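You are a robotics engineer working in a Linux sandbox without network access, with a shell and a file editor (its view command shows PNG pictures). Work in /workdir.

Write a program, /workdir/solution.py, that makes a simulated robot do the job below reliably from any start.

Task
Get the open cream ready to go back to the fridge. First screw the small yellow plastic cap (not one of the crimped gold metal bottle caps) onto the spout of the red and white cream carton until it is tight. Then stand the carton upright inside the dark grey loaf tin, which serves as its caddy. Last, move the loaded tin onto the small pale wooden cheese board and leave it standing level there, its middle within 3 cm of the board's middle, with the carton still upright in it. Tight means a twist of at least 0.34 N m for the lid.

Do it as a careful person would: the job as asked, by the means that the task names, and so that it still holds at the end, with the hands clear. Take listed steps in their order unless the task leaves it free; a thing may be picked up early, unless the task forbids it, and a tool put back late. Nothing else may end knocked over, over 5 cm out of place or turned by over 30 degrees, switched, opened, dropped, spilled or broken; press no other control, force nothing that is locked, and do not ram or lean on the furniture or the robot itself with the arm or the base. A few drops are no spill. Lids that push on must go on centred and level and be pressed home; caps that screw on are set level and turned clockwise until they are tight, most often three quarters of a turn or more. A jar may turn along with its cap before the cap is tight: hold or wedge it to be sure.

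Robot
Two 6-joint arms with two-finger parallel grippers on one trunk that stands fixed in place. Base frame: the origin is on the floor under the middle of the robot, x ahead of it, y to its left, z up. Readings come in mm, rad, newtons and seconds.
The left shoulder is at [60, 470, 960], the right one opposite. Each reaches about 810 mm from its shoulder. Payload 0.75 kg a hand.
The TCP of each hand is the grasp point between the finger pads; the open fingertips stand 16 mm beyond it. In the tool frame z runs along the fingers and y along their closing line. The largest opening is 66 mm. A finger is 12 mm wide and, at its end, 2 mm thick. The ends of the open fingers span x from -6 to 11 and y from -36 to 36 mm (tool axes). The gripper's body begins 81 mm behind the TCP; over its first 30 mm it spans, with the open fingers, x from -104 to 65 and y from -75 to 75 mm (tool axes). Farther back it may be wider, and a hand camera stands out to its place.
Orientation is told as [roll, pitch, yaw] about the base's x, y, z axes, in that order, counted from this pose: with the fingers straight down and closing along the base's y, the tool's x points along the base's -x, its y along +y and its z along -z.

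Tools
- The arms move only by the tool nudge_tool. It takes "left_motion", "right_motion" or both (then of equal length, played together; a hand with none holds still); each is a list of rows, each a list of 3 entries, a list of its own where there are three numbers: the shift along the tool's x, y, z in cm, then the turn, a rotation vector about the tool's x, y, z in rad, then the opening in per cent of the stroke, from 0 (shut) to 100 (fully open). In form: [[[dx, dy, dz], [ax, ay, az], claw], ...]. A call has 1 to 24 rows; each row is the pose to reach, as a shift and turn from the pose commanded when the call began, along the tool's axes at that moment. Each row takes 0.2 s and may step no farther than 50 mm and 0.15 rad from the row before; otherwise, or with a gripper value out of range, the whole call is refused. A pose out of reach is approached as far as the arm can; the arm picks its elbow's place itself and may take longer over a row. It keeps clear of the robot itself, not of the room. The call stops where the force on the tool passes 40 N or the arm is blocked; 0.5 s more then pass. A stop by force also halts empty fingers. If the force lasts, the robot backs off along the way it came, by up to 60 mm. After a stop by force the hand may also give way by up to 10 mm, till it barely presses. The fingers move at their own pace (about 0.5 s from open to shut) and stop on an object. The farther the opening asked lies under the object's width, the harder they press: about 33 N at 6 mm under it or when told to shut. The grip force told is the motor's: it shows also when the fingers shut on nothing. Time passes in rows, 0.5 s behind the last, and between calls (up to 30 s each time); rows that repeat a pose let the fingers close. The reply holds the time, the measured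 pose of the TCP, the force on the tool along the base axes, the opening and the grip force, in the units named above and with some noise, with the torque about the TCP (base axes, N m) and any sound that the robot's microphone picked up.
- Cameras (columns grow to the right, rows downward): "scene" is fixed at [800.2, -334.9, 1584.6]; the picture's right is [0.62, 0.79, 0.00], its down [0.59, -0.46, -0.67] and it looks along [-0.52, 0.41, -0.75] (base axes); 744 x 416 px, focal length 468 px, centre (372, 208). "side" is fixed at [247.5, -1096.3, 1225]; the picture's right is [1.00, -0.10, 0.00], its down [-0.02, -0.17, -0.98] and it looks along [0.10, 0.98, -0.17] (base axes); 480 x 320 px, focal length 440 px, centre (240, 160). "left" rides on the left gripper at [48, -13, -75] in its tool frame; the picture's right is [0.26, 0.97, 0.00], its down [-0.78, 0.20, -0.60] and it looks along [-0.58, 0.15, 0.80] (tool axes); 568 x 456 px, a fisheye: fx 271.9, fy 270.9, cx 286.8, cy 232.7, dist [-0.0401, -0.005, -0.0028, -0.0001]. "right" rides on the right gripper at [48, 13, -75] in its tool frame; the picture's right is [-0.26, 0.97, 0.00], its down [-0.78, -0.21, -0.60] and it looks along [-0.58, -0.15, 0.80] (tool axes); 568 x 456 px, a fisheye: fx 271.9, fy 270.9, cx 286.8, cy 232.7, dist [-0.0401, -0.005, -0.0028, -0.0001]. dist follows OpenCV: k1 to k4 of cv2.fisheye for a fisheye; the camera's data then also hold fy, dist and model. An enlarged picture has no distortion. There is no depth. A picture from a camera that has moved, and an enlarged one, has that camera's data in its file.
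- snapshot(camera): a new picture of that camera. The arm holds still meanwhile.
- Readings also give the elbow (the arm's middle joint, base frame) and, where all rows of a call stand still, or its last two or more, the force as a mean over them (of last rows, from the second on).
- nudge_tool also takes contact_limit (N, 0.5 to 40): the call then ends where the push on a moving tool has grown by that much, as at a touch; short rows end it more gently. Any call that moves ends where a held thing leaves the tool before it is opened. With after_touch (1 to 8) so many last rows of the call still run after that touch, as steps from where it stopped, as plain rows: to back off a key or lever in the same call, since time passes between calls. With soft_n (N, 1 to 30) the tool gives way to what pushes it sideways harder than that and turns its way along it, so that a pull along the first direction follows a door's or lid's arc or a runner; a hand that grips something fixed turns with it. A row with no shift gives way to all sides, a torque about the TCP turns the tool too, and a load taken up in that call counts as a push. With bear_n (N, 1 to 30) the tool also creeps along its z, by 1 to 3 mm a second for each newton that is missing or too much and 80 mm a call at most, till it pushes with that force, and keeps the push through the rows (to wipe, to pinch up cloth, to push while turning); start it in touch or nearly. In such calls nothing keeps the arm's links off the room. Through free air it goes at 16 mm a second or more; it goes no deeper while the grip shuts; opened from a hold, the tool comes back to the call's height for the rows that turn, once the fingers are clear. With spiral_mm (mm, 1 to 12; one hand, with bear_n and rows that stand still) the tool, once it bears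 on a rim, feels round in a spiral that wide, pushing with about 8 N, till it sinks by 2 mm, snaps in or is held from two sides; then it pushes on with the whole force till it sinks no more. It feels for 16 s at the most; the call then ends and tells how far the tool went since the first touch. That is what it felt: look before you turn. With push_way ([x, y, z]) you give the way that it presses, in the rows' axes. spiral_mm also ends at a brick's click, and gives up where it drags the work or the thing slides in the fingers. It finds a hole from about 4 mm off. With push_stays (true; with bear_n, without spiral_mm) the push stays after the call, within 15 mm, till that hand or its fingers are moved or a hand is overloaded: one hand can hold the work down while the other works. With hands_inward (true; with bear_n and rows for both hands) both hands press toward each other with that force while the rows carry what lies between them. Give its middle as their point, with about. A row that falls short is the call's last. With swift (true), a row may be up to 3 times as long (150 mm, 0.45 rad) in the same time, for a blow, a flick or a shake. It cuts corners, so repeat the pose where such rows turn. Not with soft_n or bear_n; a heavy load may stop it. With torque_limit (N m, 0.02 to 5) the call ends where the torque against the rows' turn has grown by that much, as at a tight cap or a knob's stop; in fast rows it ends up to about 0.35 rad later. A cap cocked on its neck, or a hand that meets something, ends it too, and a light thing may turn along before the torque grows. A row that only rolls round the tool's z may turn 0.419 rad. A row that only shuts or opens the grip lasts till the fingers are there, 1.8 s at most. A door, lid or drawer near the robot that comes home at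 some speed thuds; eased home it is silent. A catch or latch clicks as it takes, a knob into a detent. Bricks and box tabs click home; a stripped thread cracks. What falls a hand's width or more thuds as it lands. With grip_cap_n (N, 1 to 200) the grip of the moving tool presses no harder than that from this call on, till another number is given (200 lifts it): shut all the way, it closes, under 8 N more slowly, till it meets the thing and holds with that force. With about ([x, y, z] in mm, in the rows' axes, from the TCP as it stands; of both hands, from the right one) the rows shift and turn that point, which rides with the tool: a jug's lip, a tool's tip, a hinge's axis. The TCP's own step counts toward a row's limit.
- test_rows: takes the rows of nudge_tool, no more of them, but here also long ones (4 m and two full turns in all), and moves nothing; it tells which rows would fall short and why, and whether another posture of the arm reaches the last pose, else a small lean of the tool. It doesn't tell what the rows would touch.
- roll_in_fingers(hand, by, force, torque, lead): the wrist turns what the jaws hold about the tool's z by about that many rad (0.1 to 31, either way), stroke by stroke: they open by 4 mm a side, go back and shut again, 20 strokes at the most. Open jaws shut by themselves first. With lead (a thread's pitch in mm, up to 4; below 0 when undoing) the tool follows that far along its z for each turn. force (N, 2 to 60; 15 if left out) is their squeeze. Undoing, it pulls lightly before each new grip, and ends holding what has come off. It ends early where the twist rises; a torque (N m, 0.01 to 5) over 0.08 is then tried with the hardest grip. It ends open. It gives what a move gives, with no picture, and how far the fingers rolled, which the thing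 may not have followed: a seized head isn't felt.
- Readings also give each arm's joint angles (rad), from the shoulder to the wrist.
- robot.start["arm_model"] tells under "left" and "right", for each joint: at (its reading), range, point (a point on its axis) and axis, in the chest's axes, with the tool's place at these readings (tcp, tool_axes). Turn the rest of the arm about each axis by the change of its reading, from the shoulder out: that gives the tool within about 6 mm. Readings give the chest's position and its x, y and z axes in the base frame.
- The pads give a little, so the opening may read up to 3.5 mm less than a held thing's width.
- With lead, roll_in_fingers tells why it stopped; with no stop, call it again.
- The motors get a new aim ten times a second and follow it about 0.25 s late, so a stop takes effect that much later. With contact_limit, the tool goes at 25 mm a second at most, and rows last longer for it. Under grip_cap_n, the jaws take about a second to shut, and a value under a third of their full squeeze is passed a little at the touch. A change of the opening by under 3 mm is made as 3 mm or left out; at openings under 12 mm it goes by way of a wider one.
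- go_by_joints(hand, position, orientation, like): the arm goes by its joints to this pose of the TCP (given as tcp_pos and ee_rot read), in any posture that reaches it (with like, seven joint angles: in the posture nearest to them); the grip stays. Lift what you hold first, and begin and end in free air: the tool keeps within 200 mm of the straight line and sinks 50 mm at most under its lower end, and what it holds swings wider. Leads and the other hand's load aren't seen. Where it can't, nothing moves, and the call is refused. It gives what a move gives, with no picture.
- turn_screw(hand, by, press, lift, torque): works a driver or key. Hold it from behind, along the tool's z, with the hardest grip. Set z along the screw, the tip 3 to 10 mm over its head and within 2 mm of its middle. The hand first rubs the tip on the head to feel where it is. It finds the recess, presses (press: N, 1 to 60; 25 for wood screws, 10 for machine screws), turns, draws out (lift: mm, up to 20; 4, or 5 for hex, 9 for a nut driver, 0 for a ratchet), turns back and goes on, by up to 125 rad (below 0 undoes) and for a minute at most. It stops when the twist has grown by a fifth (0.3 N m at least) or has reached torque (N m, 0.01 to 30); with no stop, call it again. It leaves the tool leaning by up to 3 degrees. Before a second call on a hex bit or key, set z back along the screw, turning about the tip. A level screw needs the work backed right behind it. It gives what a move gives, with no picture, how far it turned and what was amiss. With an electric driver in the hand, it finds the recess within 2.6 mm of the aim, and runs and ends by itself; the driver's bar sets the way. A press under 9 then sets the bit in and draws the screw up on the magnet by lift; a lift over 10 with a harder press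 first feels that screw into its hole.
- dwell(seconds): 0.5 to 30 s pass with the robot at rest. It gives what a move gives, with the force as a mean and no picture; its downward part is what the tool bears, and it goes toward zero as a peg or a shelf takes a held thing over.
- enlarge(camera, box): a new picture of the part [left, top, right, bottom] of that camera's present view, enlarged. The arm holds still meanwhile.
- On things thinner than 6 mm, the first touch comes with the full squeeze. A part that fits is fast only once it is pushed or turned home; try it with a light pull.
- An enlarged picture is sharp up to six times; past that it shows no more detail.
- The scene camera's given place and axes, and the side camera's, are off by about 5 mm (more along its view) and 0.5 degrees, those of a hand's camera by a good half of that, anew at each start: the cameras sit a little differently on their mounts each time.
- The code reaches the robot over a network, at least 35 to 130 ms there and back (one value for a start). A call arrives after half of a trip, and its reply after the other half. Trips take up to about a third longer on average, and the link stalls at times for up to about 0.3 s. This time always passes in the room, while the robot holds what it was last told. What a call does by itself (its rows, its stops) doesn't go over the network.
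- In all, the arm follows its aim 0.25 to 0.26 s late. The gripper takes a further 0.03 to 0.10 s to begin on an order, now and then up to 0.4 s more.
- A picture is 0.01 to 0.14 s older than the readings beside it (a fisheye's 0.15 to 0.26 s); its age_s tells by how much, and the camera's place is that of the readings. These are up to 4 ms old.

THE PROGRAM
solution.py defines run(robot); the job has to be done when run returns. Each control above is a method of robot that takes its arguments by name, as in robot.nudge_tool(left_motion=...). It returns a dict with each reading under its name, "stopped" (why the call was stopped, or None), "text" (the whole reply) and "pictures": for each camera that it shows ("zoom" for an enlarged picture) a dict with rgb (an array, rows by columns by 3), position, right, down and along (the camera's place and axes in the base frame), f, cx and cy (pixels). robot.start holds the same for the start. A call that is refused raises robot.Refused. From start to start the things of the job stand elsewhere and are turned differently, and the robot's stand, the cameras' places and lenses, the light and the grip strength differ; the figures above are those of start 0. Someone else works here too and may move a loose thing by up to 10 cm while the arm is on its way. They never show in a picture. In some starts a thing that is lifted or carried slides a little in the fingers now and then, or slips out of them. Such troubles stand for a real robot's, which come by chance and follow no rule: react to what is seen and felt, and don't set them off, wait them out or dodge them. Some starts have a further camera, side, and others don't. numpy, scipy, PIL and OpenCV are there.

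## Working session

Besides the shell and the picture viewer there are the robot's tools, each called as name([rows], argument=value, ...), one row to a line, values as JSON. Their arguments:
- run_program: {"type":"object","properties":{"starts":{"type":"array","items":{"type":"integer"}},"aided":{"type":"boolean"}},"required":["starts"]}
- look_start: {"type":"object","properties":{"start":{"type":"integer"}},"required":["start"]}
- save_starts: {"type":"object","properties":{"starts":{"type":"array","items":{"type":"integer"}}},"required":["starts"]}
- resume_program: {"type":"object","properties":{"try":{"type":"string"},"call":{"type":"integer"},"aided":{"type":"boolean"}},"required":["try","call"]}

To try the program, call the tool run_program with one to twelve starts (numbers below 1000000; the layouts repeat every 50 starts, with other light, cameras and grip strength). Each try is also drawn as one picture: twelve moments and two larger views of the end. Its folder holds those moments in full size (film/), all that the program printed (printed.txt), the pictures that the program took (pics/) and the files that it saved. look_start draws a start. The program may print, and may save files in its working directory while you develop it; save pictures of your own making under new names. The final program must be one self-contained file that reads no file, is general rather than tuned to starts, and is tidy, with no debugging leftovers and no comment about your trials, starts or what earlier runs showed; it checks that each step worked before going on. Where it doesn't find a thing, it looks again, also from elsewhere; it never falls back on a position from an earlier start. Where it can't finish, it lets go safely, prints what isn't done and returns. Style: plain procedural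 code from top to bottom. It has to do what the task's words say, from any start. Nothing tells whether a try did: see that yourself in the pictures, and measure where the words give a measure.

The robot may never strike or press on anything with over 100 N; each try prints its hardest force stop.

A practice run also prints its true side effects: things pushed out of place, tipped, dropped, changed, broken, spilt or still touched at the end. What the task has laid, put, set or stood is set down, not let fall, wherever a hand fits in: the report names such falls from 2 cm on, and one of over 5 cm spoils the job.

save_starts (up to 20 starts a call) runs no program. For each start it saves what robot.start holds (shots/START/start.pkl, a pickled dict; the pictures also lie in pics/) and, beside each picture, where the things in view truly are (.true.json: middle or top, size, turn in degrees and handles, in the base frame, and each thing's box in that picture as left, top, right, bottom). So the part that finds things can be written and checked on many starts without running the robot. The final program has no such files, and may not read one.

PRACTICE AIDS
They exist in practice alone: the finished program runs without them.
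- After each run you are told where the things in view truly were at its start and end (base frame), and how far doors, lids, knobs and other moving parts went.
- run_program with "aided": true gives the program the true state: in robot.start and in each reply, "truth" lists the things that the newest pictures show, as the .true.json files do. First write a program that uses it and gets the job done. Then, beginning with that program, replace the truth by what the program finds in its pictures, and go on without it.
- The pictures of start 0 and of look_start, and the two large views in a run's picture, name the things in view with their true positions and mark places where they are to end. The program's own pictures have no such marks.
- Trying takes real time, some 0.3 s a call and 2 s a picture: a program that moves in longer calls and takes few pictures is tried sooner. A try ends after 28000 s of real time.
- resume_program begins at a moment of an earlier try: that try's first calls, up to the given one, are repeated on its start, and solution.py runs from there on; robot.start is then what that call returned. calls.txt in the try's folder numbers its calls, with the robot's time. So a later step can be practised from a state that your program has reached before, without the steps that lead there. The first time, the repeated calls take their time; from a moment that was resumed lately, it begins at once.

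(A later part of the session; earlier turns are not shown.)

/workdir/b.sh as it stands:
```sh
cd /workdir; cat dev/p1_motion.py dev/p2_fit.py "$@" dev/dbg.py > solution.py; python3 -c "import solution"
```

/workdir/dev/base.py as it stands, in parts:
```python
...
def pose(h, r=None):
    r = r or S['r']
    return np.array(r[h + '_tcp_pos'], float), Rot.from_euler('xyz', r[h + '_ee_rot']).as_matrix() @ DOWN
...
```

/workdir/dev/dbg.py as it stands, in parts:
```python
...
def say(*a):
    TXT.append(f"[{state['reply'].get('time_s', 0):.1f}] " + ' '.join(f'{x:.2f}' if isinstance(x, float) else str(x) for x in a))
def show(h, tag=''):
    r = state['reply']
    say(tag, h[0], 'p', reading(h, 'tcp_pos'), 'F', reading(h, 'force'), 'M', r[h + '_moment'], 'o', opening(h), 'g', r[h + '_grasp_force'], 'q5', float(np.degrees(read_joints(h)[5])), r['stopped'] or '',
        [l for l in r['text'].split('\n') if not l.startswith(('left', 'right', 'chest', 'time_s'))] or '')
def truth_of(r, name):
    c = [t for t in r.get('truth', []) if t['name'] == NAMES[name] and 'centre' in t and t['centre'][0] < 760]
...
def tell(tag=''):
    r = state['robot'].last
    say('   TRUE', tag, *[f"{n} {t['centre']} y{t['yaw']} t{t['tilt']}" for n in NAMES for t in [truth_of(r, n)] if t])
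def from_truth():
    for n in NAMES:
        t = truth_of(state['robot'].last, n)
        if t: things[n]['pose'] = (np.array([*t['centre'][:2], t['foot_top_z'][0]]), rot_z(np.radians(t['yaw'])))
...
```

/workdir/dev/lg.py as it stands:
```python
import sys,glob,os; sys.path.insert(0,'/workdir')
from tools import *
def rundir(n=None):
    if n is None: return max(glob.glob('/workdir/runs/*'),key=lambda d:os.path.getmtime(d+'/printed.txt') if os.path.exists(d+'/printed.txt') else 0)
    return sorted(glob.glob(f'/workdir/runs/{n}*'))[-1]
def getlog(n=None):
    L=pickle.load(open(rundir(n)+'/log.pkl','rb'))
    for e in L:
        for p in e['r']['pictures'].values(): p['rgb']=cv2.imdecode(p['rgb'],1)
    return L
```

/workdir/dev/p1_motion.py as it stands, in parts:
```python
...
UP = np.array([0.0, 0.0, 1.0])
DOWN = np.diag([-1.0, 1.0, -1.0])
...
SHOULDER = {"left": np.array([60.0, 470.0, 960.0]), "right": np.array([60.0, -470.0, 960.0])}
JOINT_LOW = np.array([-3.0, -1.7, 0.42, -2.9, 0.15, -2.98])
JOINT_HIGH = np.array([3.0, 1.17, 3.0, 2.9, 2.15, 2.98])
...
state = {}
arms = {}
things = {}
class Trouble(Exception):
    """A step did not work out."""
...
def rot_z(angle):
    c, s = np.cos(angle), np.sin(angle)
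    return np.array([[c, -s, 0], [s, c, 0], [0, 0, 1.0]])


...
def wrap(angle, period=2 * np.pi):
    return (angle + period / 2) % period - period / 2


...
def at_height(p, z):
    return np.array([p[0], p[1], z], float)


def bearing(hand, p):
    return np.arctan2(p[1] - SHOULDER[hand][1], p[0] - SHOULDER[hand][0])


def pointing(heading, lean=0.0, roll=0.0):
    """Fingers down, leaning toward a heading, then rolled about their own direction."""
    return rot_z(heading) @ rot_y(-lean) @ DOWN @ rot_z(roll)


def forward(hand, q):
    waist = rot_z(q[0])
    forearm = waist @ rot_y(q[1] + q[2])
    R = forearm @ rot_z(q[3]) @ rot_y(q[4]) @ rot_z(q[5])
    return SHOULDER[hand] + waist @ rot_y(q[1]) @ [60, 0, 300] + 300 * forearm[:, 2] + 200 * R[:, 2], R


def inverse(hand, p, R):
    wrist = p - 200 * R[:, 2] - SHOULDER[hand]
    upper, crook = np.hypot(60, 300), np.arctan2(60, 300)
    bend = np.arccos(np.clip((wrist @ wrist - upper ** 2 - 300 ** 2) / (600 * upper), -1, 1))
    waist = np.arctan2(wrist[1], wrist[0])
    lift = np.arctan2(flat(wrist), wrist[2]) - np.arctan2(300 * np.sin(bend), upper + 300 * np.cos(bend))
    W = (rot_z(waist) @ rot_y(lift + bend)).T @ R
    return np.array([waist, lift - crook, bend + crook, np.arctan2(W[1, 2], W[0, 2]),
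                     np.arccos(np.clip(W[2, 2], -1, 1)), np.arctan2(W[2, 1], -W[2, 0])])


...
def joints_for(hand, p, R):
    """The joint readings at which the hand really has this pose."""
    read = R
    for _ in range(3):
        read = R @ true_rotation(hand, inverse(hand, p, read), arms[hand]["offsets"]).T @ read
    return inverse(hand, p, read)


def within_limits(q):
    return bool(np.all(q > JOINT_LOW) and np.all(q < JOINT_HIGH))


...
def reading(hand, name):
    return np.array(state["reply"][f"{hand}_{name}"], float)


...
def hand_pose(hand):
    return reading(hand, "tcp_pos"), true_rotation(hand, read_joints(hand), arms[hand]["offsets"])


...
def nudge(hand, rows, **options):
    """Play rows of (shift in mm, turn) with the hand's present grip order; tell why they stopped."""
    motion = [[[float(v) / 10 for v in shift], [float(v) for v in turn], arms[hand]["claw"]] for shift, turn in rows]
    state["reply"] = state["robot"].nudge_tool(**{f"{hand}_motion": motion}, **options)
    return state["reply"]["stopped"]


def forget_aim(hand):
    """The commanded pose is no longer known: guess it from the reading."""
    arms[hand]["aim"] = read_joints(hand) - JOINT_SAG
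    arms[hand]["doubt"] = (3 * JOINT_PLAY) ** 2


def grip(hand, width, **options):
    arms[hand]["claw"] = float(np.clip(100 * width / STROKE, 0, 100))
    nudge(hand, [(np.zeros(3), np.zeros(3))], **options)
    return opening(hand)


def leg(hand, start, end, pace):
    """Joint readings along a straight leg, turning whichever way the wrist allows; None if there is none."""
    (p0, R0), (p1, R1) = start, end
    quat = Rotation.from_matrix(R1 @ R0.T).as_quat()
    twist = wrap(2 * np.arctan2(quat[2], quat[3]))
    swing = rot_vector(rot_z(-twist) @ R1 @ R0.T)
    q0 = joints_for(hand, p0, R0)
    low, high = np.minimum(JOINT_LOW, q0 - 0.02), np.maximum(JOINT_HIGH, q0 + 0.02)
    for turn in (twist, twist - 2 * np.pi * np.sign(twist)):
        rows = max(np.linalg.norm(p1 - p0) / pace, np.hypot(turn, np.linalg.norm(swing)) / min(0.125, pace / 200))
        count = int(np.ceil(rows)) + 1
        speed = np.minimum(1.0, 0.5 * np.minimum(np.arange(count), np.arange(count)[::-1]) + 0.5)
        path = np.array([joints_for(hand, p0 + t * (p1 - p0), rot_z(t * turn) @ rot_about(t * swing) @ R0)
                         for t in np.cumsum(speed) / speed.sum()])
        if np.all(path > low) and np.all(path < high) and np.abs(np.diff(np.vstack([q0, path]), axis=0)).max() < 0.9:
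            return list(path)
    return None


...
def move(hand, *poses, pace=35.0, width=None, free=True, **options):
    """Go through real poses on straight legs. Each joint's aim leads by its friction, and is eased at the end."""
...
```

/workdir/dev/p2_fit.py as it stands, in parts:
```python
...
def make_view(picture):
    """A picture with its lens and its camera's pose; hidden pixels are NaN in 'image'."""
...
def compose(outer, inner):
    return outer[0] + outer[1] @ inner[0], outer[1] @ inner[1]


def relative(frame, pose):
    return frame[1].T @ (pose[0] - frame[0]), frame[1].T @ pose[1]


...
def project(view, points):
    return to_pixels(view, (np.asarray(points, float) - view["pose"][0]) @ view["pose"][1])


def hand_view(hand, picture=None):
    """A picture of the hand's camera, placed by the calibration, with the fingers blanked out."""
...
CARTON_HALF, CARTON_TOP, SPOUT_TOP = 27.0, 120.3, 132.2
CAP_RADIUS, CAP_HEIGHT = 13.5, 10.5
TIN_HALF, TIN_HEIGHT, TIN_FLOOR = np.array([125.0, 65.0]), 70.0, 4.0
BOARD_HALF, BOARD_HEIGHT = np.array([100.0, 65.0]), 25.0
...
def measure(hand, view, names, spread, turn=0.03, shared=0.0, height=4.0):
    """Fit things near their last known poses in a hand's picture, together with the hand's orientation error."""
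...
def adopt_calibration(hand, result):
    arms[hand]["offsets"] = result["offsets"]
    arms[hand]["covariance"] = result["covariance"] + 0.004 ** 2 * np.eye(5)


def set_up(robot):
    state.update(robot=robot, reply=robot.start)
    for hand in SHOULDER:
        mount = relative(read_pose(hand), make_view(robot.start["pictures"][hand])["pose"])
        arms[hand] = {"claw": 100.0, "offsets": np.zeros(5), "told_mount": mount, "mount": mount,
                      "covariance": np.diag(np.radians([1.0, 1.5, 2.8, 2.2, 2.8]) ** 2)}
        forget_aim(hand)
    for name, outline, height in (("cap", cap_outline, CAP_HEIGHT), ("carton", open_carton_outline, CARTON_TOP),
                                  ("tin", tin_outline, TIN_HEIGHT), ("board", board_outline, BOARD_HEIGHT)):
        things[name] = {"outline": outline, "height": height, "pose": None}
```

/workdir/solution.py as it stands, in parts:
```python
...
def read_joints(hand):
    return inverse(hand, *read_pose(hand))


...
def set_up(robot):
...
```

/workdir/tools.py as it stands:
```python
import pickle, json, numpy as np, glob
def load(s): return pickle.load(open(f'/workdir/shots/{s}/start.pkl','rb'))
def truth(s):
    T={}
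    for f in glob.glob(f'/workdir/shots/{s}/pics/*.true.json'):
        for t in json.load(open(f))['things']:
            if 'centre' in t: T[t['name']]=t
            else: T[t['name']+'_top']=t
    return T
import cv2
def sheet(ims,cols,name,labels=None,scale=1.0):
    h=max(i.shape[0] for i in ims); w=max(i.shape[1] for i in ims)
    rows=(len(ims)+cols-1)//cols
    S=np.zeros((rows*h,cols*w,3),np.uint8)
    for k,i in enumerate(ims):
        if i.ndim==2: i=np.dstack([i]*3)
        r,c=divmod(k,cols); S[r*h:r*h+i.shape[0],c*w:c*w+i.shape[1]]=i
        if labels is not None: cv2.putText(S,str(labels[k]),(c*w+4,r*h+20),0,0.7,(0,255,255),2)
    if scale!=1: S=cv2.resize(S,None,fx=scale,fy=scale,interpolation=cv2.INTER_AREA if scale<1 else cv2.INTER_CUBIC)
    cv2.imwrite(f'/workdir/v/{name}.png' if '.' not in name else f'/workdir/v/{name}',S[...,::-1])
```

```bash
cd /workdir; cat runs/006_start12/trace.txt | sed 's/ tin \[.*//' | cut -c1-330
```

```text
[0.0] mount True [ 0.2 -0.  -1.9]
[0.0] mount True [-5.   0.3  4.7]
[6.0]  l p [ 380.7  129.8 1076. ] F [ 3.2 -1.3 -0.2] M [-0.07, -0.02, 0.05] o 66.10 g 0.00 q5 21.77  
[6.0]   #3 measure l carton [391.7  62.2 860. ] -142.6 q0.52/0.97
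[6.0] heading -31.43
[9.5]  l p [421.2 250.7 926.1] F [ 8.4 -5.2  3.1] M [0.09, 0.28, 0.05] o 44.80 g 0.10 q5 3.45  
[9.5]   #5 measure l cap [419.1 248.9 860.2] 90.0 q0.79/1.00 off [ 0.3  0.4  0.6  0.9 -2.3]
[11.0]  l p [419.1 247.5 901.7] F [ 5.3 -2.5  1. ] M [0.26, 0.27, -0.05] o 44.80 g 0.00 q5 2.70  
[11.0]   #7 measure l cap [419.  249.  860.4] 90.0 q0.84/1.00 off [ 0.3  0.4  0.6  0.9 -2.3]
[13.0] [419.9 248.5 878.9] l p [421.  248.5 878.3] F [-0.6  1.9 -1.8] M [-0.01, 0.09, -0.01] o 44.80 g 0.00 q5 2.58  
[13.0]   #9 measure l cap [419.3 249.3 860.9] 90.0 q0.60/1.00 off [ 0.3  0.4  0.6  0.9 -2.3]
[13.0] cap in tool [ 1.8 -0.2 17.4]
[15.0] grip l p [421.  248.3 878.4] F [ 0.3 -1.4 -0.1] M [0.15, 0.09, 0.04] o 26.60 g 12.00 q5 2.85  
[17.2]  l p [ 416.8  247.9 1047.4] F [ 0.1 -1.2 -2. ] M [0.03, -0.11, 0.07] o 26.60 g 12.10 q5 2.32  
[17.2] held cap [ 1.1  0.3 20. ] [0.1 0.2] 0.86 0.69
[17.2]    TRUE  cap [416.0, 250.0, 1035.0] y90.0 t0 carton [393.0, 64.0, 926.0] y-143.0 t0
[22.5]  l p [ 385.3   84.8 1038.4] F [-13.4  14.5 -10.4] M [-0.21, -0.32, -0.01] o 26.60 g 12.90 q5 -150.73  
[22.5]   #14 measure l carton [390.3  63.5 860.5] -141.6 q0.64/0.98 off [ 0.2  0.3  0.7  0.7 -2.2]
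[22.5] held cap [ 2.6  0.3 18.4] [ 0.  -0.7] 0.94 0.66
[22.5]    TRUE  cap [387.0, 83.0, 1025.0] y-135.0 t2 carton [393.0, 64.0, 926.0] y-143.0 t0
[24.3] [ 390.    66.1 1019. ] l p [ 389.9   65.9 1020.9] F [-14.6  17.9 -10.6] M [-0.37, -0.27, -0.03] o 26.60 g 12.30 q5 -151.66  
[24.3]   #16 measure l carton [389.8  64.2 861.9] -142.9 q0.36/0.86 off [ 0.3 -0.1  0.5  0.4 -2.3]
[24.3]    TRUE  cap [392.0, 65.0, 1008.0] y-134.0 t2 carton [393.0, 64.0, 926.0] y-143.0 t0
[24.3] spout in tool [ 1.3  0.7 26.9]
[26.8] [ 389.5   66.7 1004.4] l p [ 390.2   65.3 1011.8] F [-0.2 -0.3  4.1] M [-0.26, -0.41, 0.09] o 26.60 g 12.50 q5 -151.88  
[26.8]    TRUE  cap [392.0, 64.0, 998.0] y-134.0 t2 carton [393.0, 64.0, 927.0] y-143.0 t0
[28.7] bear l p [ 390.2   65.4 1011.8] F [ 1.2 -2.5  5.9] M [-0.05, -0.19, 0.02] o 26.60 g 12.60 q5 -151.76  
[28.7]    TRUE  cap [392.0, 64.0, 998.0] y-134.0 t2 carton [393.0, 64.0, 926.0] y-143.0 t0
[30.4] turn l p [ 392.5   66.1 1006.9] F [  9.1 -10.6  14.9] M [0.37, 0.32, 0.05] o 26.60 g 12.70 q5 -106.47  
[30.4]    TRUE  cap [393.0, 65.0, 994.0] y-179.0 t0 carton [393.0, 64.0, 927.0] y-146.0 t0
[32.0] turn l p [ 392.7   65.5 1006.7] F [ 8.  -9.8 11.6] M [-0.15, 0.06, 0.04] o 26.60 g 12.60 q5 -60.83  
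[32.0]    TRUE  cap [392.0, 65.0, 993.0] y136.0 t0 carton [392.0, 65.0, 927.0] y-146.0 t0
[34.1] turn l p [ 391.9   64.4 1006.1] F [ 0.3 -0.8  6.8] M [-0.38, -0.16, 0.0] o 26.20 g 15.80 q5 -14.48  
[34.1]    TRUE  cap [391.0, 66.0, 993.0] y90.0 t1 carton [392.0, 66.0, 927.0] y-146.0 t1
[35.7] turn l p [ 390.8   63.8 1005. ] F [  6.9 -10.5  16.9] M [0.04, 0.08, 0.04] o 26.20 g 16.10 q5 30.86  
[35.7]    TRUE  cap [392.0, 66.0, 992.0] y44.0 t1 carton [392.0, 66.0, 927.0] y-146.0 t1
[37.3] turn l p [ 389.9   63.3 1004.3] F [ 0.4 -2.1 13.5] M [-0.13, -0.12, 0.09] o 26.20 g 16.00 q5 76.52  
[37.3]    TRUE  cap [392.0, 65.0, 992.0] y-1.0 t0 carton [392.0, 65.0, 927.0] y-146.0 t0
[38.9] turn l p [ 390.1   64.7 1003. ] F [-3.8  3.3 13.8] M [-0.11, -0.2, 0.19] o 26.20 g 15.80 q5 122.41  
[38.9]    TRUE  cap [394.0, 66.0, 991.0] y-45.0 t0 carton [394.0, 66.0, 926.0] y-153.0 t0
[40.4] turn l p [ 391.7   65.8 1001.8] F [ 4.6 -4.2 17.9] M [0.17, 0.23, 0.18] o 26.20 g 16.00 q5 167.88  
[40.4]    TRUE  cap [395.0, 65.0, 991.0] y-87.0 t0 carton [395.0, 65.0, 926.0] y165.0 t0
```

```bash
cd /workdir; cat >> dev/dbg.py <<'E'
def restore(robot, name, n):
    L = pickle.load(open(f'/workdir/runs/{name}/log.pkl', 'rb'))
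    state.update(robot=robot, reply=robot.start)
    e = [e for e in L if e['n'] > n][:1] or L[-1:]
    arms.update(e[0]['arms']); 
    for h in arms: arms[h]['claw'] = [x for x in L if x['n'] <= n][-1]['arms'][h]['claw']
    for name, outline, height in (("cap", cap_outline, CAP_HEIGHT), ("carton", open_carton_outline, CARTON_TOP), ("tin", tin_outline, TIN_HEIGHT), ("board", board_outline, BOARD_HEIGHT)):
        things[name] = {"outline": outline, "height": height, "pose": e[0]['things'][name]}
    robot.n = n
E
cat > dev/x2.py <<'E'
def run(robot):
    restore(robot, '006_start12', 29); h='left'; Z=np.zeros(3)
    show(h); grip(h, 0, grip_cap_n=40); show(h, 'grip')
    nudge(h, [(Z, Z)] * 10, bear_n=30); show(h, 'bear'); tell()
    for k in range(12):
        st = nudge(h, [(Z, UP * 0.05 * i) for i in (1,2,3,3,3)], bear_n=30, torque_limit=0.7); show(h, 'turn'); robot.snapshot(camera='left'); tell()
        if st: break
    robot.enlarge(camera='side', box=[150,100,400,260])
    grip(h, 50); forget_aim(h); p,R=hand_pose(h); move(h,(p+60*UP,R)); show(h); robot.snapshot(camera='left'); tell()
E
bash b.sh dev/x2.py; sed -n 27,31p runs/006_start12/calls.txt
```

```text
27 35.7 s nudge_tool
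28 35.8 s snapshot
29 37.3 s nudge_tool
30 37.4 s snapshot
31 38.9 s nudge_tool
```

resume_program(try="006_start12", call=29, aided=true)

```text
start 12: the program ran to its end; ended at 47 s after 10 calls; force stops 2, the hardest at 40 N; side effects: none; picture: runs/007_start12/film.png
truly, at the start (base frame, mm): light cream carton middle [393.0, 64.0, 926.0], turned -143.0 degrees; loaf tin top [347.0, -123.0, 864.0], turned 90.0 degrees; loaf tin middle [347.0, -123.0, 895.0], turned 90.0 degrees; cheese board middle [525.0, -10.0, 872.0], turned 90.0 degrees; lid middle [420.0, 250.0, 865.0], turned 90.0 degrees; butter dish middle [650.0, 110.0, 872.0], turned 90.0 degrees
truly, at the end (base frame, mm): light cream carton middle [394.0, 63.0, 926.0], turned -149.0 degrees; loaf tin top [347.0, -123.0, 864.0], turned 90.0 degrees; loaf tin middle [347.0, -123.0, 895.0], turned 90.0 degrees; cheese board middle [525.0, -10.0, 872.0], turned 90.0 degrees; lid middle [394.0, 63.0, 991.0], turned -18.0 degrees; butter dish middle [650.0, 110.0, 872.0], turned 90.0 degrees; endive leaf middle [670.0, -28.0, 865.0], turned 148.0 degrees; endive leaf middle [665.0, -150.0, 865.0], turned -166.0 degrees; endive leaf middle [700.0, -95.0, 865.0], turned 170.0 degrees; walnut middle [635.0, -445.0, 875.0], turned 90.0 degrees; walnut middle [650.0, -402.0, 875.0], turned 140.0 degrees; cream jug middle [780.0, 207.0, 910.0], turned 90.0 degrees
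```

```bash
cd /workdir; cat runs/007*/trace.txt | sed 's/ tin \[.*//' | cut -c1-330
```

```text
[37.3]  l p [ 389.9   63.3 1004.3] F [ 0.1 -0.8 12. ] M [-0.07, -0.09, 0.08] o 26.20 g 15.70 q5 76.52  
[38.6] grip l p [ 389.8   63.4 1004.3] F [-3.2  1.   9.8] M [-0.3, -0.13, 0.08] o 25.80 g 32.50 q5 77.20  
[40.2] bear l p [ 389.6   63.7 1004.2] F [-7.9  8.5 -4.2] M [-0.26, -0.17, -0.01] o 26.20 g 32.90 q5 77.32 stopped in row 5 (left hand): the force on the tool passed its limit at 40 N (the readings are from after the stop); the commanded pose is now the measured one ['stops so far: 1, the hardest at 40 N', 'stopped in row 5 (lef
[40.2]    TRUE  cap [392.0, 65.0, 992.0] y-2.0 t0 carton [392.0, 65.0, 927.0] y-146.0 t0
[41.9] turn l p [ 390.8   62.4 1003.2] F [ 6.1 -7.5 28.2] M [1.0, 0.86, 0.01] o 26.20 g 33.20 q5 85.95  ['stops so far: 1, the hardest at 40 N']
[41.9]    TRUE  cap [393.0, 64.0, 992.0] y-10.0 t1 carton [394.0, 64.0, 926.0] y-148.0 t0
[43.6] turn l p [ 393.7   58.5 1002.9] F [-3.1  3.4 -2.7] M [-0.28, -0.29, -0.02] o 27.00 g 33.10 q5 94.07 stopped in row 5 (left hand): the force on the tool passed its limit at 40 N (the readings are from after the stop); the commanded pose is now the measured one ['stops so far: 2, the hardest at 40 N', 'stopped in row 5 (lef
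[43.6]    TRUE  cap [397.0, 59.0, 992.0] y-18.0 t2 carton [396.0, 61.0, 927.0] y-149.0 t2
[46.5]  l p [ 393.2   59.  1061.2] F [ 5.8 -7.1  5.1] M [0.35, 0.24, 0.02] o 50.20 g 0.10 q5 93.88  ['stops so far: 2, the hardest at 40 N']
[46.5]    TRUE  cap [394.0, 63.0, 991.0] y-18.0 t0 carton [394.0, 63.0, 926.0] y-149.0 t0
```

```bash
cd /workdir; python3 - <<'E'
from tools import *
import solution as S
np.set_printoptions(precision=3,suppress=True)
st=load(0)
class R: start=st
S.set_up(R)
for h in ('left','right'):
    print(h, st[h+'_joint angles'], S.read_joints(h))
    print([ (j['range'],j['axis']) for j in st['arm_model'][h]['joints']] if 'joints' in st['arm_model'][h] else st['arm_model'][h])
E
ls runs/007_start12/pics
```

```text
left [0.866, 0.082, 0.0, 1.26, 0.0, 1.808, 0.864] [-0.866  0.081  1.261  0.001  1.808 -0.865]
{'at': [0.86516, 0.08273, 0.00017, 1.25943, 0.0007, 1.80886, 0.86376], 'range': [[-3.05433, 3.05433], [-1.81514, 1.22173], [0.0, 0.0], [0.03491, 3.10669], [-3.05433, 3.05433], [-1.8326, 2.19911], [-3.05433, 3.05433]], 'point': [[60.0, 470.0, -48.0], [60.0, 470.0, 0.0], [60.0, 470.0, 0.0], [114.5, 406.0, 294.1], [240.9, 257.7, 339.4], [304.0, 183.5, 362.1], [303.3, 184.2, 257.3]], 'axis': [[0.0, 0.0, -1.0], [0.7612, 0.6485, 0.0], [0.0, 0.0, 0.0], [0.7612, 0.6485, 0.0], [-0.6316, 0.7414, -0.2267], [0.7613, 0.6484, -0.0006], [0.0066, -0.0068, 1.0]], 'slides': [False, False, False, False, False, False, False], 'tcp': [302.8, 184.9, 162.3], 'tool_axes': [[-1.0, 0.0007, 0.0058], [0.0008, 1.0, 0.0067], [-0.0058, 0.0068, -1.0]]}
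right [1.049, 0.253, 0.0, 1.105, 0.0, 1.794, 1.047] [ 1.048  0.251  1.107 -0.     1.794  1.046]
{'at': [1.04842, 0.25255, 0.0, 1.10549, 0.00052, 1.7949, 1.04667], 'range': [[-3.05433, 3.05433], [-1.81514, 1.22173], [0.0, 0.0], [0.03491, 3.10669], [-3.05433, 3.05433], [-1.8326, 2.19911], [-3.05433, 3.05433]], 'point': [[60.0, -470.0, -48.1], [60.0, -470.0, 0.0], [60.0, -470.0, 0.0], [126.2, -355.1, 275.6], [223.7, -185.7, 317.9], [272.5, -101.0, 339.0], [271.9, -102.0, 234.2]], 'axis': [[0.0, 0.0, 1.0], [-0.8666, 0.499, 0.0], [0.0, 0.0, 0.0], [-0.8666, 0.499, 0.0], [0.4877, 0.8471, 0.2112], [-0.8667, 0.4989, 0.0005], [-0.0061, -0.0096, -0.9999]], 'slides': [False, False, False, False, False, False, False], 'tcp': [271.4, -102.9, 139.2], 'tool_axes': [[-1.0, -0.001, 0.0053], [-0.001, 1.0, -0.0096], [-0.0053, -0.0096, -0.9999]]}
041_left.json
041_left.png
043_left.json
043_left.png
044_zoom.json
044_zoom.png
048_left.json
048_left.png
```

```bash
cd /workdir; python3 - <<'E'
s=open('dev/p1_motion.py').read()
s=s.replace("""    return np.array([waist, lift - crook, bend + crook, np.arctan2(W[1, 2], W[0, 2]),
                     np.arccos(np.clip(W[2, 2], -1, 1)), np.arctan2(W[2, 1], -W[2, 0])])
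""","""    side = arms[hand]["wrist"]
    return np.array([waist, lift - crook, bend + crook, np.arctan2(side * W[1, 2], side * W[0, 2]),
                     side * np.arccos(np.clip(W[2, 2], -1, 1)), np.arctan2(side * W[2, 1], -side * W[2, 0])])
""")
s=s.replace("""def within_limits(q):
    return bool(np.all(q > JOINT_LOW) and np.all(q < JOINT_HIGH))
""","""def slack(q):
    \"\"\"How far the joints are from their limits and from a straight wrist.\"\"\"
    return float(min(np.min(q - JOINT_LOW), np.min(JOINT_HIGH - q), np.min(np.abs(q[..., 4])) - 0.15))
""")
s=s.replace("-2.9, 0.15, -2.98","-2.9, -1.75, -2.98")
s=s.replace("""    low, high = np.minimum(JOINT_LOW, q0 - 0.02), np.maximum(JOINT_HIGH, q0 + 0.02)
""","")
s=s.replace("if np.all(path > low) and np.all(path < high) and np.abs","if slack(path) > min(0.0, slack(q0) - 0.02) and np.abs")
s+='''

def change_wrist(hand, pose, side):
    """Go by the joints to a pose with the wrist bent down (side 1) or up (side -1)."""
    arms[hand]["wrist"] = side
    q = joints_for(hand, *pose)
    p, R = forward(hand, q)
    mirror = -1.0 if hand == "left" else 1.0
    try:
        state["reply"] = state["robot"].go_by_joints(
            hand=hand, position=p.tolist(), orientation=Rotation.from_matrix(R @ DOWN).as_euler("xyz").tolist(),
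            like=(np.insert(q, 2, 0.0) * [mirror, 1, 1, 1, mirror, 1, mirror]).tolist())
    except state["robot"].Refused:
        pass
    arms[hand]["wrist"] = 1.0 if reading(hand, "joint angles")[5] > 0 else -1.0
    forget_aim(hand)
    if arms[hand]["wrist"] != side or np.linalg.norm(reading(hand, "tcp_pos") - p) > 30:
        raise Trouble(f"the {hand} wrist did not change its posture")
    arms[hand]["aim"] = q
'''
open('dev/p1_motion.py','w').write(s)
s=open('dev/p2_fit.py').read()
s=s.replace('{"claw": 100.0, ','{"claw": 100.0, "wrist": 1.0, ')
open('dev/p2_fit.py','w').write(s)
s=open('dev/dbg.py').read()
s=s.replace("for h in arms: arms[h]['claw'] =","for h in arms: arms[h]['wrist'] = np.sign(robot.start[h + '_joint angles'][5]); arms[h]['claw'] =")
s=s.replace("""r['stopped'] or '',
        [l for l in r['text'].split('\\n') if not l.startswith(('left', 'right', 'chest', 'time_s'))] or '')""","""
        [l[:130] for l in r['text'].split('\\n') if not l.startswith(('left', 'right', 'chest', 'time_s', 'stops so'))] or '')""")
s+='''
def zoom(robot, cam, P, half=70):
    pic = robot.start['pictures'].get(cam) or pickle.load(open('/workdir/runs/006_start12/log.pkl', 'rb'))[0]['r']['pictures'][cam]
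    v = make_view(dict(pic, rgb=np.zeros((4, 4, 3), np.uint8))); u, w = project(v, P)
    W, H = (744, 416) if cam == 'scene' else (480, 320); b = half * H / W
    u = np.clip(u, half, W - half); w = np.clip(w, b, H - b)
    robot.enlarge(camera=cam, box=[int(u - half), int(w - b), int(u + half), int(w + b)])
'''
open('dev/dbg.py','w').write(s)
E
cat > dev/x3.py <<'E'
def look(hand, names, *a, **k):
    v = hand_view(hand); res = measure(hand, v, names, *a, **k); adopt_calibration(hand, res)
    for n in names: things[n]['pose'] = res['poses'][n]
    return v
def run(robot):
    restore(robot, '006_start12', 33); h='left'; g='right'; Z=np.zeros(3)
    from_truth(); things['carton']['outline'] = closed_carton_outline
    show(h); forget_aim(h)
    C = things['carton']['pose'][0]; cy = np.radians(165)
    move(g, (np.array([380, -60, 1100.]), pointing(0.9))); look(g, ['tin', 'board'], 2, shared=6)
    S = np.array([365, 85, 910.]); hd = bearing(g, S)
    p, R = hand_pose(h); p = at_height(p, 1002)
    grip(h, 38)
    turn = wrap(hd - cy, np.pi / 2)
    R1 = pointing(bearing(h, p), 0, -1.5)
    move(h, (p, R1)); show(h, 'back'); look(h, ['carton'], 2); tell()
    grip(h, 0, grip_cap_n=200); show(h, 'grip')
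    Rg = pointing(hd, np.radians(82)); G = S + 80 * UP - 8 * Rg[:, 2]
    change_wrist(g, (G - 130 * Rg[:, 2] + 30 * UP, Rg), -1); show(g, 'level'); say(reading(g, 'joint angles') * 57.3)
    held = relative(hand_pose(h), things['carton']['pose'])
    def tool_for(pose):
        Rt = pose[1] @ held[1].T
        return pose[0] - Rt @ held[0], Rt
    move(h, tool_for((things['carton']['pose'][0] + 12 * UP, things['carton']['pose'][1])), tool_for((S, rot_z(cy + turn))), pace=12); show(h, 'carried'); hand_view(h); tell()
    things['carton']['pose'] = compose(hand_pose(h), held)
    move(g, (G - 80 * Rg[:, 2], Rg), pace=20); show(g, str(G - 80 * Rg[:, 2]))
    look(g, ['carton'], 4); tell()
    c, Rc = things['carton']['pose']; hd = hd + wrap(np.arctan2(Rc[1, 0], Rc[0, 0]) - hd, np.pi / 2)
    Rg = pointing(hd, np.radians(82)); G = c + 80 * UP - 8 * Rg[:, 2]
    move(g, (G - 45 * Rg[:, 2], Rg), pace=15); show(g, str(G - 45 * Rg[:, 2]))
    look(g, ['carton'], 2); tell()
    c, Rc = things['carton']['pose']; G = c + 80 * UP - 8 * Rg[:, 2]
    move(g, (G, Rg), pace=10); show(g, str(G)); look(g, ['carton'], 2); tell()
    zoom(robot, 'side', S + 130 * UP); zoom(robot, 'scene', S + 130 * UP, 140)
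    grip(g, 0, grip_cap_n=12); show(g, 'grip'); show(h); hand_view(g); tell()
    for k in range(14):
        st = nudge(h, [(Z, UP * 0.04 * i) for i in (1, 2, 2, 2, 2)]); show(h, 'turn'); show(g); 
        if k % 2: hand_view(h); tell()
        if st or reading(h, 'moment')[2] > 0.6: break
    hand_view(h); tell()
E
bash b.sh dev/x3.py
```

```text
(no output)
```

resume_program(try="006_start12", call=33, aided=true)

```text
start 12: the program ran to its end; ended at 40 s after 0 calls; force stops 0; side effects: cream carton/cap is still touched; picture: runs/008_start12/film.png
truly, at the start (base frame, mm): light cream carton middle [393.0, 64.0, 926.0], turned -143.0 degrees; loaf tin top [347.0, -123.0, 864.0], turned 90.0 degrees; loaf tin middle [347.0, -123.0, 895.0], turned 90.0 degrees; cheese board middle [525.0, -10.0, 872.0], turned 90.0 degrees; lid middle [420.0, 250.0, 865.0], turned 90.0 degrees; butter dish middle [650.0, 110.0, 872.0], turned 90.0 degrees
truly, at the end (base frame, mm): light cream carton middle [395.0, 65.0, 927.0], turned 166.0 degrees; loaf tin top [347.0, -123.0, 864.0], turned 90.0 degrees; loaf tin middle [347.0, -123.0, 895.0], turned 90.0 degrees; cheese board middle [525.0, -10.0, 872.0], turned 90.0 degrees; lid middle [395.0, 65.0, 991.0], turned -87.0 degrees; butter dish middle [650.0, 110.0, 872.0], turned 90.0 degrees; endive leaf middle [670.0, -28.0, 865.0], turned 148.0 degrees; endive leaf middle [700.0, -95.0, 865.0], turned 170.0 degrees; endive leaf middle [665.0, -150.0, 865.0], turned -166.0 degrees; cream jug middle [780.0, 207.0, 910.0], turned 90.0 degrees; walnut middle [635.0, -445.0, 875.0], turned 90.0 degrees; walnut middle [650.0, -402.0, 875.0], turned 140.0 degrees
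    ~~~~^^^^^^^^^^^^
  File "solution.py", line 523, in run
    move(g, (np.array([380, -60, 1100.]), pointing(0.9))); look(g, ['tin', 'board'], 2, shared=6)
    ~~~~^^^^^^^^^^^^^^^^^^^^^^^^^^^^^^^^^^^^^^^^^^^^^^^^^
  File "solution.py", line 212, in move
    raise Trouble(f"the {hand} hand cannot reach {np.round(poses[-1][0])}")
<run_path>.Trouble: the right hand cannot reach [ 380.  -60. 1100.]
```

```bash
cd /workdir; cat runs/008*/trace.txt | sed 's/ tin \[[0-9]*\.0,.*//' | cut -c1-330
```

```text
[40.4]  l p [ 391.6   65.8 1001.8] F [ 5.2 -4.3 17.7] M [0.22, 0.21, 0.2] o 26.20 g 15.40 q5 167.82 
Traceback (most recent call last):
  File "solution.py", line 595, in run
    try: _run(Spy(robot))
         ~~~~^^^^^^^^^^^^
  File "solution.py", line 523, in run
    move(g, (np.array([380, -60, 1100.]), pointing(0.9))); look(g, ['tin', 'board'], 2, shared=6)
    ~~~~^^^^^^^^^^^^^^^^^^^^^^^^^^^^^^^^^^^^^^^^^^^^^^^^^
  File "solution.py", line 212, in move
    raise Trouble(f"the {hand} hand cannot reach {np.round(poses[-1][0])}")
<run_path>.Trouble: the right hand cannot reach [ 380.  -60. 1100.]
```

```bash
cd /workdir; sed -i 's/np.array(\[380, -60, 1100.\]), pointing(0.9)/np.array([380, -130, 1080.]), pointing(0.9, 0.2)/' dev/x3.py; bash b.sh dev/x3.py
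```

```text
(no output)
```

resume_program(try="006_start12", call=33, aided=true)

```text
start 12: the program ran to its end; ended at 97 s after 42 calls; force stops 0; side effects: cream carton tipped; picture: runs/009_start12/film.png
truly, at the start (base frame, mm): light cream carton middle [393.0, 64.0, 926.0], turned -143.0 degrees; loaf tin top [347.0, -123.0, 864.0], turned 90.0 degrees; loaf tin middle [347.0, -123.0, 895.0], turned 90.0 degrees; cheese board middle [525.0, -10.0, 872.0], turned 90.0 degrees; lid middle [420.0, 250.0, 865.0], turned 90.0 degrees; butter dish middle [650.0, 110.0, 872.0], turned 90.0 degrees
truly, at the end (base frame, mm): light cream carton middle [384.0, 55.0, 888.0], turned -54.0 degrees; loaf tin top [347.0, -125.0, 864.0], turned 90.0 degrees; loaf tin middle [347.0, -125.0, 895.0], turned 90.0 degrees; cheese board middle [525.0, -10.0, 872.0], turned 90.0 degrees; lid middle [331.0, 17.0, 887.0], turned 127.0 degrees; butter dish middle [650.0, 110.0, 872.0], turned 90.0 degrees; endive leaf middle [670.0, -28.0, 865.0], turned 148.0 degrees; endive leaf middle [700.0, -95.0, 865.0], turned 170.0 degrees; endive leaf middle [665.0, -150.0, 865.0], turned -166.0 degrees
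```

```bash
cd /workdir; cat runs/009*/trace.txt | sed 's/ tin \[[0-9]*\.0,.*//' | cut -c1-330
```

```text
[40.4]  l p [ 391.6   65.8 1001.8] F [ 5.2 -4.3 17.7] M [0.22, 0.21, 0.2] o 26.20 g 15.40 q5 167.82 
[43.1]   #35 measure r tin [ 344.7 -127.3  857. ] 90.1 q0.73/0.65 board [521.6 -14.9 857. ] 90.1 q0.75/0.94 off [-0.1 -0.5 -1.2 -1.1  0.1]
[53.4] back l p [ 390.1   64.9 1000.7] F [-10.5  11.4   4.5] M [0.12, -0.06, 0.0] o 38.40 g 0.10 q5 -81.87 
[53.4]   #39 measure l carton [395.7  62.3 859.8] 167.0 q0.14/0.78 off [ 0.3  0.1  0.5  0.5 -2.2]
[53.4]    TRUE  cap [367.0, 64.0, 981.0] y97.0 t38 carton [398.0, 88.0, 930.0] y-23.0 t38
[54.7] grip l p [389.1  63.  997.8] F [-15.4  15.    0.7] M [-0.19, -0.29, 0.11] o 0.00 g 24.90 q5 -81.99 
[57.7] level r p [ 300.6  -32.7 1020.8] F [ 8.1 12.8 -4.5] M [-0.44, 0.2, 0.04] o 66.10 g 0.00 q5 -0.35 
[57.7] [ 61.5   2.9   0.  127.2   1.6 -27.8  -0.4]
[60.4] carried l p [ 362.1   86.  1025.6] F [ 1.  -1.2 -2.5] M [-0.13, -0.2, -0.04] o 0.00 g 24.90 q5 -66.98 
[60.4]    TRUE  cap [331.0, 17.0, 887.0] y127.0 t91 carton [384.0, 55.0, 888.0] y-54.0 t91
[62.3] [ 323.     8.6 1002.2] r p [321.8   6.5 993.8] F [-3.4 -3.4 -0.1] M [-0.31, 0.24, -0.07] o 66.10 g 0.10 q5 -0.21 
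[62.3]   #45 measure r carton [366.5  90.1 887.8] 152.3 q0.11/0.94 off [ 0.5 -0.6 -1.2 -1.2  1. ]
[62.3]    TRUE  cap [331.0, 17.0, 887.0] y127.0 t91 carton [384.0, 55.0, 888.0] y-54.0 t91
[64.5] [342.1  43.6 975.2] r p [345.7  42.1 974.7] F [-0.8 -0.4  0.6] M [-0.39, 0.27, -0.08] o 66.10 g 0.10 q5 -0.17 
[64.5]   #47 measure r carton [365.8  91.7 889.4] 151.9 q0.11/0.94 off [ 0.4 -0.5 -1.1 -1.2  1. ]
[64.5]    TRUE  cap [331.0, 17.0, 887.0] y127.0 t91 carton [384.0, 55.0, 888.0] y-54.0 t91
[67.0] [362.1  84.7 970.5] r p [359.5  86.9 971.2] F [-1.   0.4  0.1] M [-0.21, 0.2, -0.09] o 66.10 g 0.00 q5 -0.79 
[67.0]   #49 measure r carton [363.3  92.5 889.3] 151.8 q0.08/0.87 off [ 0.4 -0.5 -1.2 -1.1  1. ]
[67.0]    TRUE  cap [331.0, 17.0, 887.0] y127.0 t91 carton [384.0, 55.0, 888.0] y-54.0 t91
[72.4] grip r p [361.1  86.2 971.8] F [-0.9  2.   0.4] M [-0.38, 0.26, -0.06] o 0.00 g 26.10 q5 -0.71 
[72.4]  l p [ 361.8   85.6 1027.3] F [ 2.4 -1.9 -0.4] M [-0.06, -0.11, -0.02] o 0.00 g 24.60 q5 -67.02 
[72.4]    TRUE  cap [331.0, 17.0, 887.0] y127.0 t91 carton [384.0, 55.0, 888.0] y-54.0 t91
[74.2] turn l p [ 361.1   84.9 1027.2] F [ 7.2 -7.9  2. ] M [0.01, -0.05, 0.02] o 0.00 g 24.70 q5 -62.75 
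[74.2]  r p [361.1  86.3 972. ] F [ 0.   2.5 -0.3] M [-0.3, 0.22, -0.04] o 0.00 g 26.00 q5 -1.01 
[75.8] turn l p [ 361.    85.1 1027.2] F [  8.5 -13.9   5.7] M [0.07, 0.05, 0.03] o 0.00 g 24.70 q5 -57.95 
[75.8]  r p [361.   86.3 972.1] F [-0.3  2.2  0.5] M [-0.3, 0.18, -0.07] o 0.00 g 25.90 q5 -1.03 
[75.8]    TRUE  cap [331.0, 17.0, 887.0] y127.0 t91 carton [384.0, 55.0, 888.0] y-54.0 t91
[77.5] turn l p [ 361.3   85.4 1027.2] F [ 4.4 -5.4  0.7] M [-0.1, -0.04, 0.06] o 0.00 g 24.90 q5 -53.71 
[77.5]  r p [361.   86.3 972.2] F [0.8 1.4 0.5] M [-0.26, 0.18, -0.04] o 0.00 g 25.80 q5 -0.76 
[79.2] turn l p [ 361.3   85.7 1027.2] F [  9.4 -12.8   6.2] M [0.22, 0.2, 0.01] o 0.00 g 24.50 q5 -49.02 
[79.2]  r p [361.   86.3 972.3] F [ 0.5  1.9 -0.7] M [-0.29, 0.2, -0.04] o 0.00 g 26.30 q5 -0.76 
[79.2]    TRUE  cap [331.0, 17.0, 887.0] y127.0 t91 carton [384.0, 55.0, 888.0] y-54.0 t91
[80.9] turn l p [ 361.3   85.9 1027.1] F [  9.9 -13.8   5.9] M [0.21, 0.18, 0.05] o 0.00 g 25.00 q5 -44.45 
[80.9]  r p [361.2  86.3 972.7] F [ 0.   1.3 -0.7] M [-0.21, 0.16, -0.05] o 0.00 g 26.00 q5 -0.72 
[82.5] turn l p [ 361.3   86.  1027.1] F [ 0.7 -1.6 -1. ] M [-0.06, 0.01, 0.03] o 0.00 g 24.80 q5 -39.77 
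[82.5]  r p [361.2  86.4 972.8] F [0.1 1.4 0.7] M [-0.19, 0.17, -0.04] o 0.00 g 26.10 q5 -0.73 
[82.5]    TRUE  cap [331.0, 17.0, 887.0] y127.0 t91 carton [384.0, 55.0, 888.0] y-54.0 t91
[84.3] turn l p [ 361.3   86.  1027.3] F [-3.   3.5 -4.8] M [-0.21, -0.24, 0.07] o 0.00 g 25.30 q5 -35.18 
[84.3]  r p [361.2  86.4 972.9] F [1.  1.  0.3] M [-0.18, 0.1, -0.05] o 0.00 g 25.20 q5 -0.73 
[85.9] turn l p [ 361.4   86.  1027.5] F [ 5.8 -8.7  2.3] M [-0.03, -0.02, 0.03] o 0.00 g 24.90 q5 -30.65 
[85.9]  r p [361.2  86.4 973. ] F [0.  0.8 0.2] M [-0.13, 0.17, -0.03] o 0.00 g 25.70 q5 -0.74 
[85.9]    TRUE  cap [331.0, 17.0, 887.0] y127.0 t91 carton [384.0, 55.0, 888.0] y-54.0 t91
[87.7] turn l p [ 361.3   86.2 1027.4] F [ 10.  -12.6   6.5] M [0.19, 0.14, 0.03] o 0.00 g 24.60 q5 -26.01 
[87.7]  r p [361.2  86.4 973.1] F [-0.3  1.7  0.3] M [-0.12, 0.12, -0.06] o 0.00 g 25.50 q5 -0.74 
[89.3] turn l p [ 361.1   86.3 1027.5] F [ 5.6 -5.7  1.1] M [-0.14, -0.04, 0.06] o 0.00 g 24.40 q5 -21.60 
[89.3]  r p [361.2  86.4 973.1] F [ 0.1  0.  -0.2] M [-0.12, 0.15, -0.01] o 0.00 g 26.20 q5 -0.74 
[89.3]    TRUE  cap [331.0, 17.0, 887.0] y127.0 t91 carton [384.0, 55.0, 888.0] y-54.0 t91
[91.1] turn l p [ 361.1   86.4 1027.6] F [ 5.8 -6.1  1.8] M [-0.11, -0.09, 0.06] o 0.00 g 24.90 q5 -16.87 
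[91.1]  r p [361.1  86.4 973.2] F [ 0.1  1.2 -0.3] M [-0.11, 0.08, -0.02] o 0.00 g 26.00 q5 -0.76 
[92.7] turn l p [ 361.    86.5 1027.5] F [ 10.6 -12.    5.9] M [0.21, 0.19, 0.0] o 0.00 g 24.70 q5 -12.32 
[92.7]  r p [360.8  86.4 973.1] F [-0.4  1.4 -0.1] M [-0.08, 0.04, -0.03] o 0.00 g 25.90 q5 -0.81 
[92.7]    TRUE  cap [331.0, 17.0, 887.0] y127.0 t91 carton [384.0, 55.0, 888.0] y-54.0 t91
[94.5] turn l p [ 361.    86.6 1027.5] F [ 0.3 -1.8 -1.4] M [-0.03, 0.03, 0.03] o 0.00 g 24.90 q5 -7.92 
[94.5]  r p [360.8  86.4 973.1] F [ 0.9  0.4 -0.1] M [-0.08, 0.09, -0.02] o 0.00 g 25.80 q5 -0.81 
[96.1] turn l p [ 361.1   86.5 1027.8] F [-4.2  4.2 -5.7] M [-0.16, -0.07, 0.03] o 0.00 g 24.90 q5 -3.23 
[96.1]  r p [360.8  86.4 973.2] F [ 1.   0.8 -0.1] M [-0.1, 0.1, -0.06] o 0.00 g 26.00 q5 -0.81 
[96.1]    TRUE  cap [331.0, 17.0, 887.0] y127.0 t91 carton [384.0, 55.0, 888.0] y-54.0 t91
[96.1]    TRUE  cap [331.0, 17.0, 887.0] y127.0 t91 carton [384.0, 55.0, 888.0] y-54.0 t91
```

```bash
cd /workdir; python3 - <<'E'
import sys; sys.path.insert(0,'dev')
from lg import *
np.set_printoptions(precision=2,suppress=True,linewidth=200)
L=getlog('009')
for e in L[:9]:
    r=e['r']; print(e['n'],e['name'],r.get('time_s'),r.get('left_tcp_pos'),r.get('left_ee_rot'),r.get('left_force'),r.get('left_opening'),r.get('stopped'))
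    if 'left_motion' in e['kw']: 
        m=e['kw']['left_motion']; print('   ',len(m),[ (np.round(x[0],2).tolist(),np.round(x[1],2).tolist()) for x in m[::6]+m[-1:]])
E
sed -n 33,42p runs/009_start12/calls.txt
```

```text
0 start 40.4 [391.6, 65.8, 1001.8] [0.019, 0.043, 2.474] [5.2, -4.3, 17.7] 26.2 None
34 nudge_tool 43.1 [391.7, 65.8, 1001.8] [0.019, 0.045, 2.466] [9.6, -12.1, 20.8] 26.2 None
35 snapshot None None None None None None
36 nudge_tool 44.3 [391.6, 65.4, 996.3] [0.019, 0.035, 2.461] [-1.8, 2.9, 7.6] 38.4 None
    1 [([0.0, 0.0, 0.0], [0.0, 0.0, 0.0]), ([0.0, 0.0, 0.0], [0.0, 0.0, 0.0])]
37 nudge_tool 49.6 [390.1, 62.6, 1000.5] [-0.011, 0.0, -1.117] [4.2, -8.0, 22.7] 38.0 None
    23 [([0.02, -0.08, 0.54], [0.01, -0.01, -0.05]), ([0.02, 0.18, 1.19], [0.04, -0.02, -0.78]), ([0.02, 0.17, 1.09], [0.07, -0.01, -1.51]), ([0.09, -0.15, 1.0], [0.08, -0.01, -2.25]), ([0.09, -0.15, 0.93], [0.09, 0.0, -2.74])]
38 nudge_tool 53.4 [390.1, 64.9, 1000.7] [-0.005, 0.007, 0.544] [-10.5, 11.4, 4.5] 38.4 None
    16 [([0.0, 0.0, -0.02], [0.0, -0.0, -0.12]), ([0.21, -0.05, -1.57], [0.02, -0.04, -0.85]), ([0.26, 0.15, -1.67], [0.02, -0.04, -1.59]), ([0.08, -0.18, -0.94], [0.02, -0.02, -1.64])]
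39 snapshot None None None None None None
40 nudge_tool 54.7 [389.1, 63.0, 997.8] [0.0, 0.01, 0.543] [-15.4, 15.0, 0.7] 0.0 None
    1 [([0.0, 0.0, 0.0], [0.0, 0.0, 0.0]), ([0.0, 0.0, 0.0], [0.0, 0.0, 0.0])]
41 go_by_joints 57.7 [389.0, 62.5, 997.8] [0.0, 0.01, 0.541] [-10.9, 10.5, 2.7] 0.0 None
33 40.4 s nudge_tool
34 43.1 s nudge_tool
35 43.2 s snapshot
36 44.3 s nudge_tool
37 49.6 s nudge_tool
38 53.4 s nudge_tool
39 53.5 s snapshot
40 54.7 s nudge_tool
41 57.7 s go_by_joints
42 60.4 s nudge_tool
```

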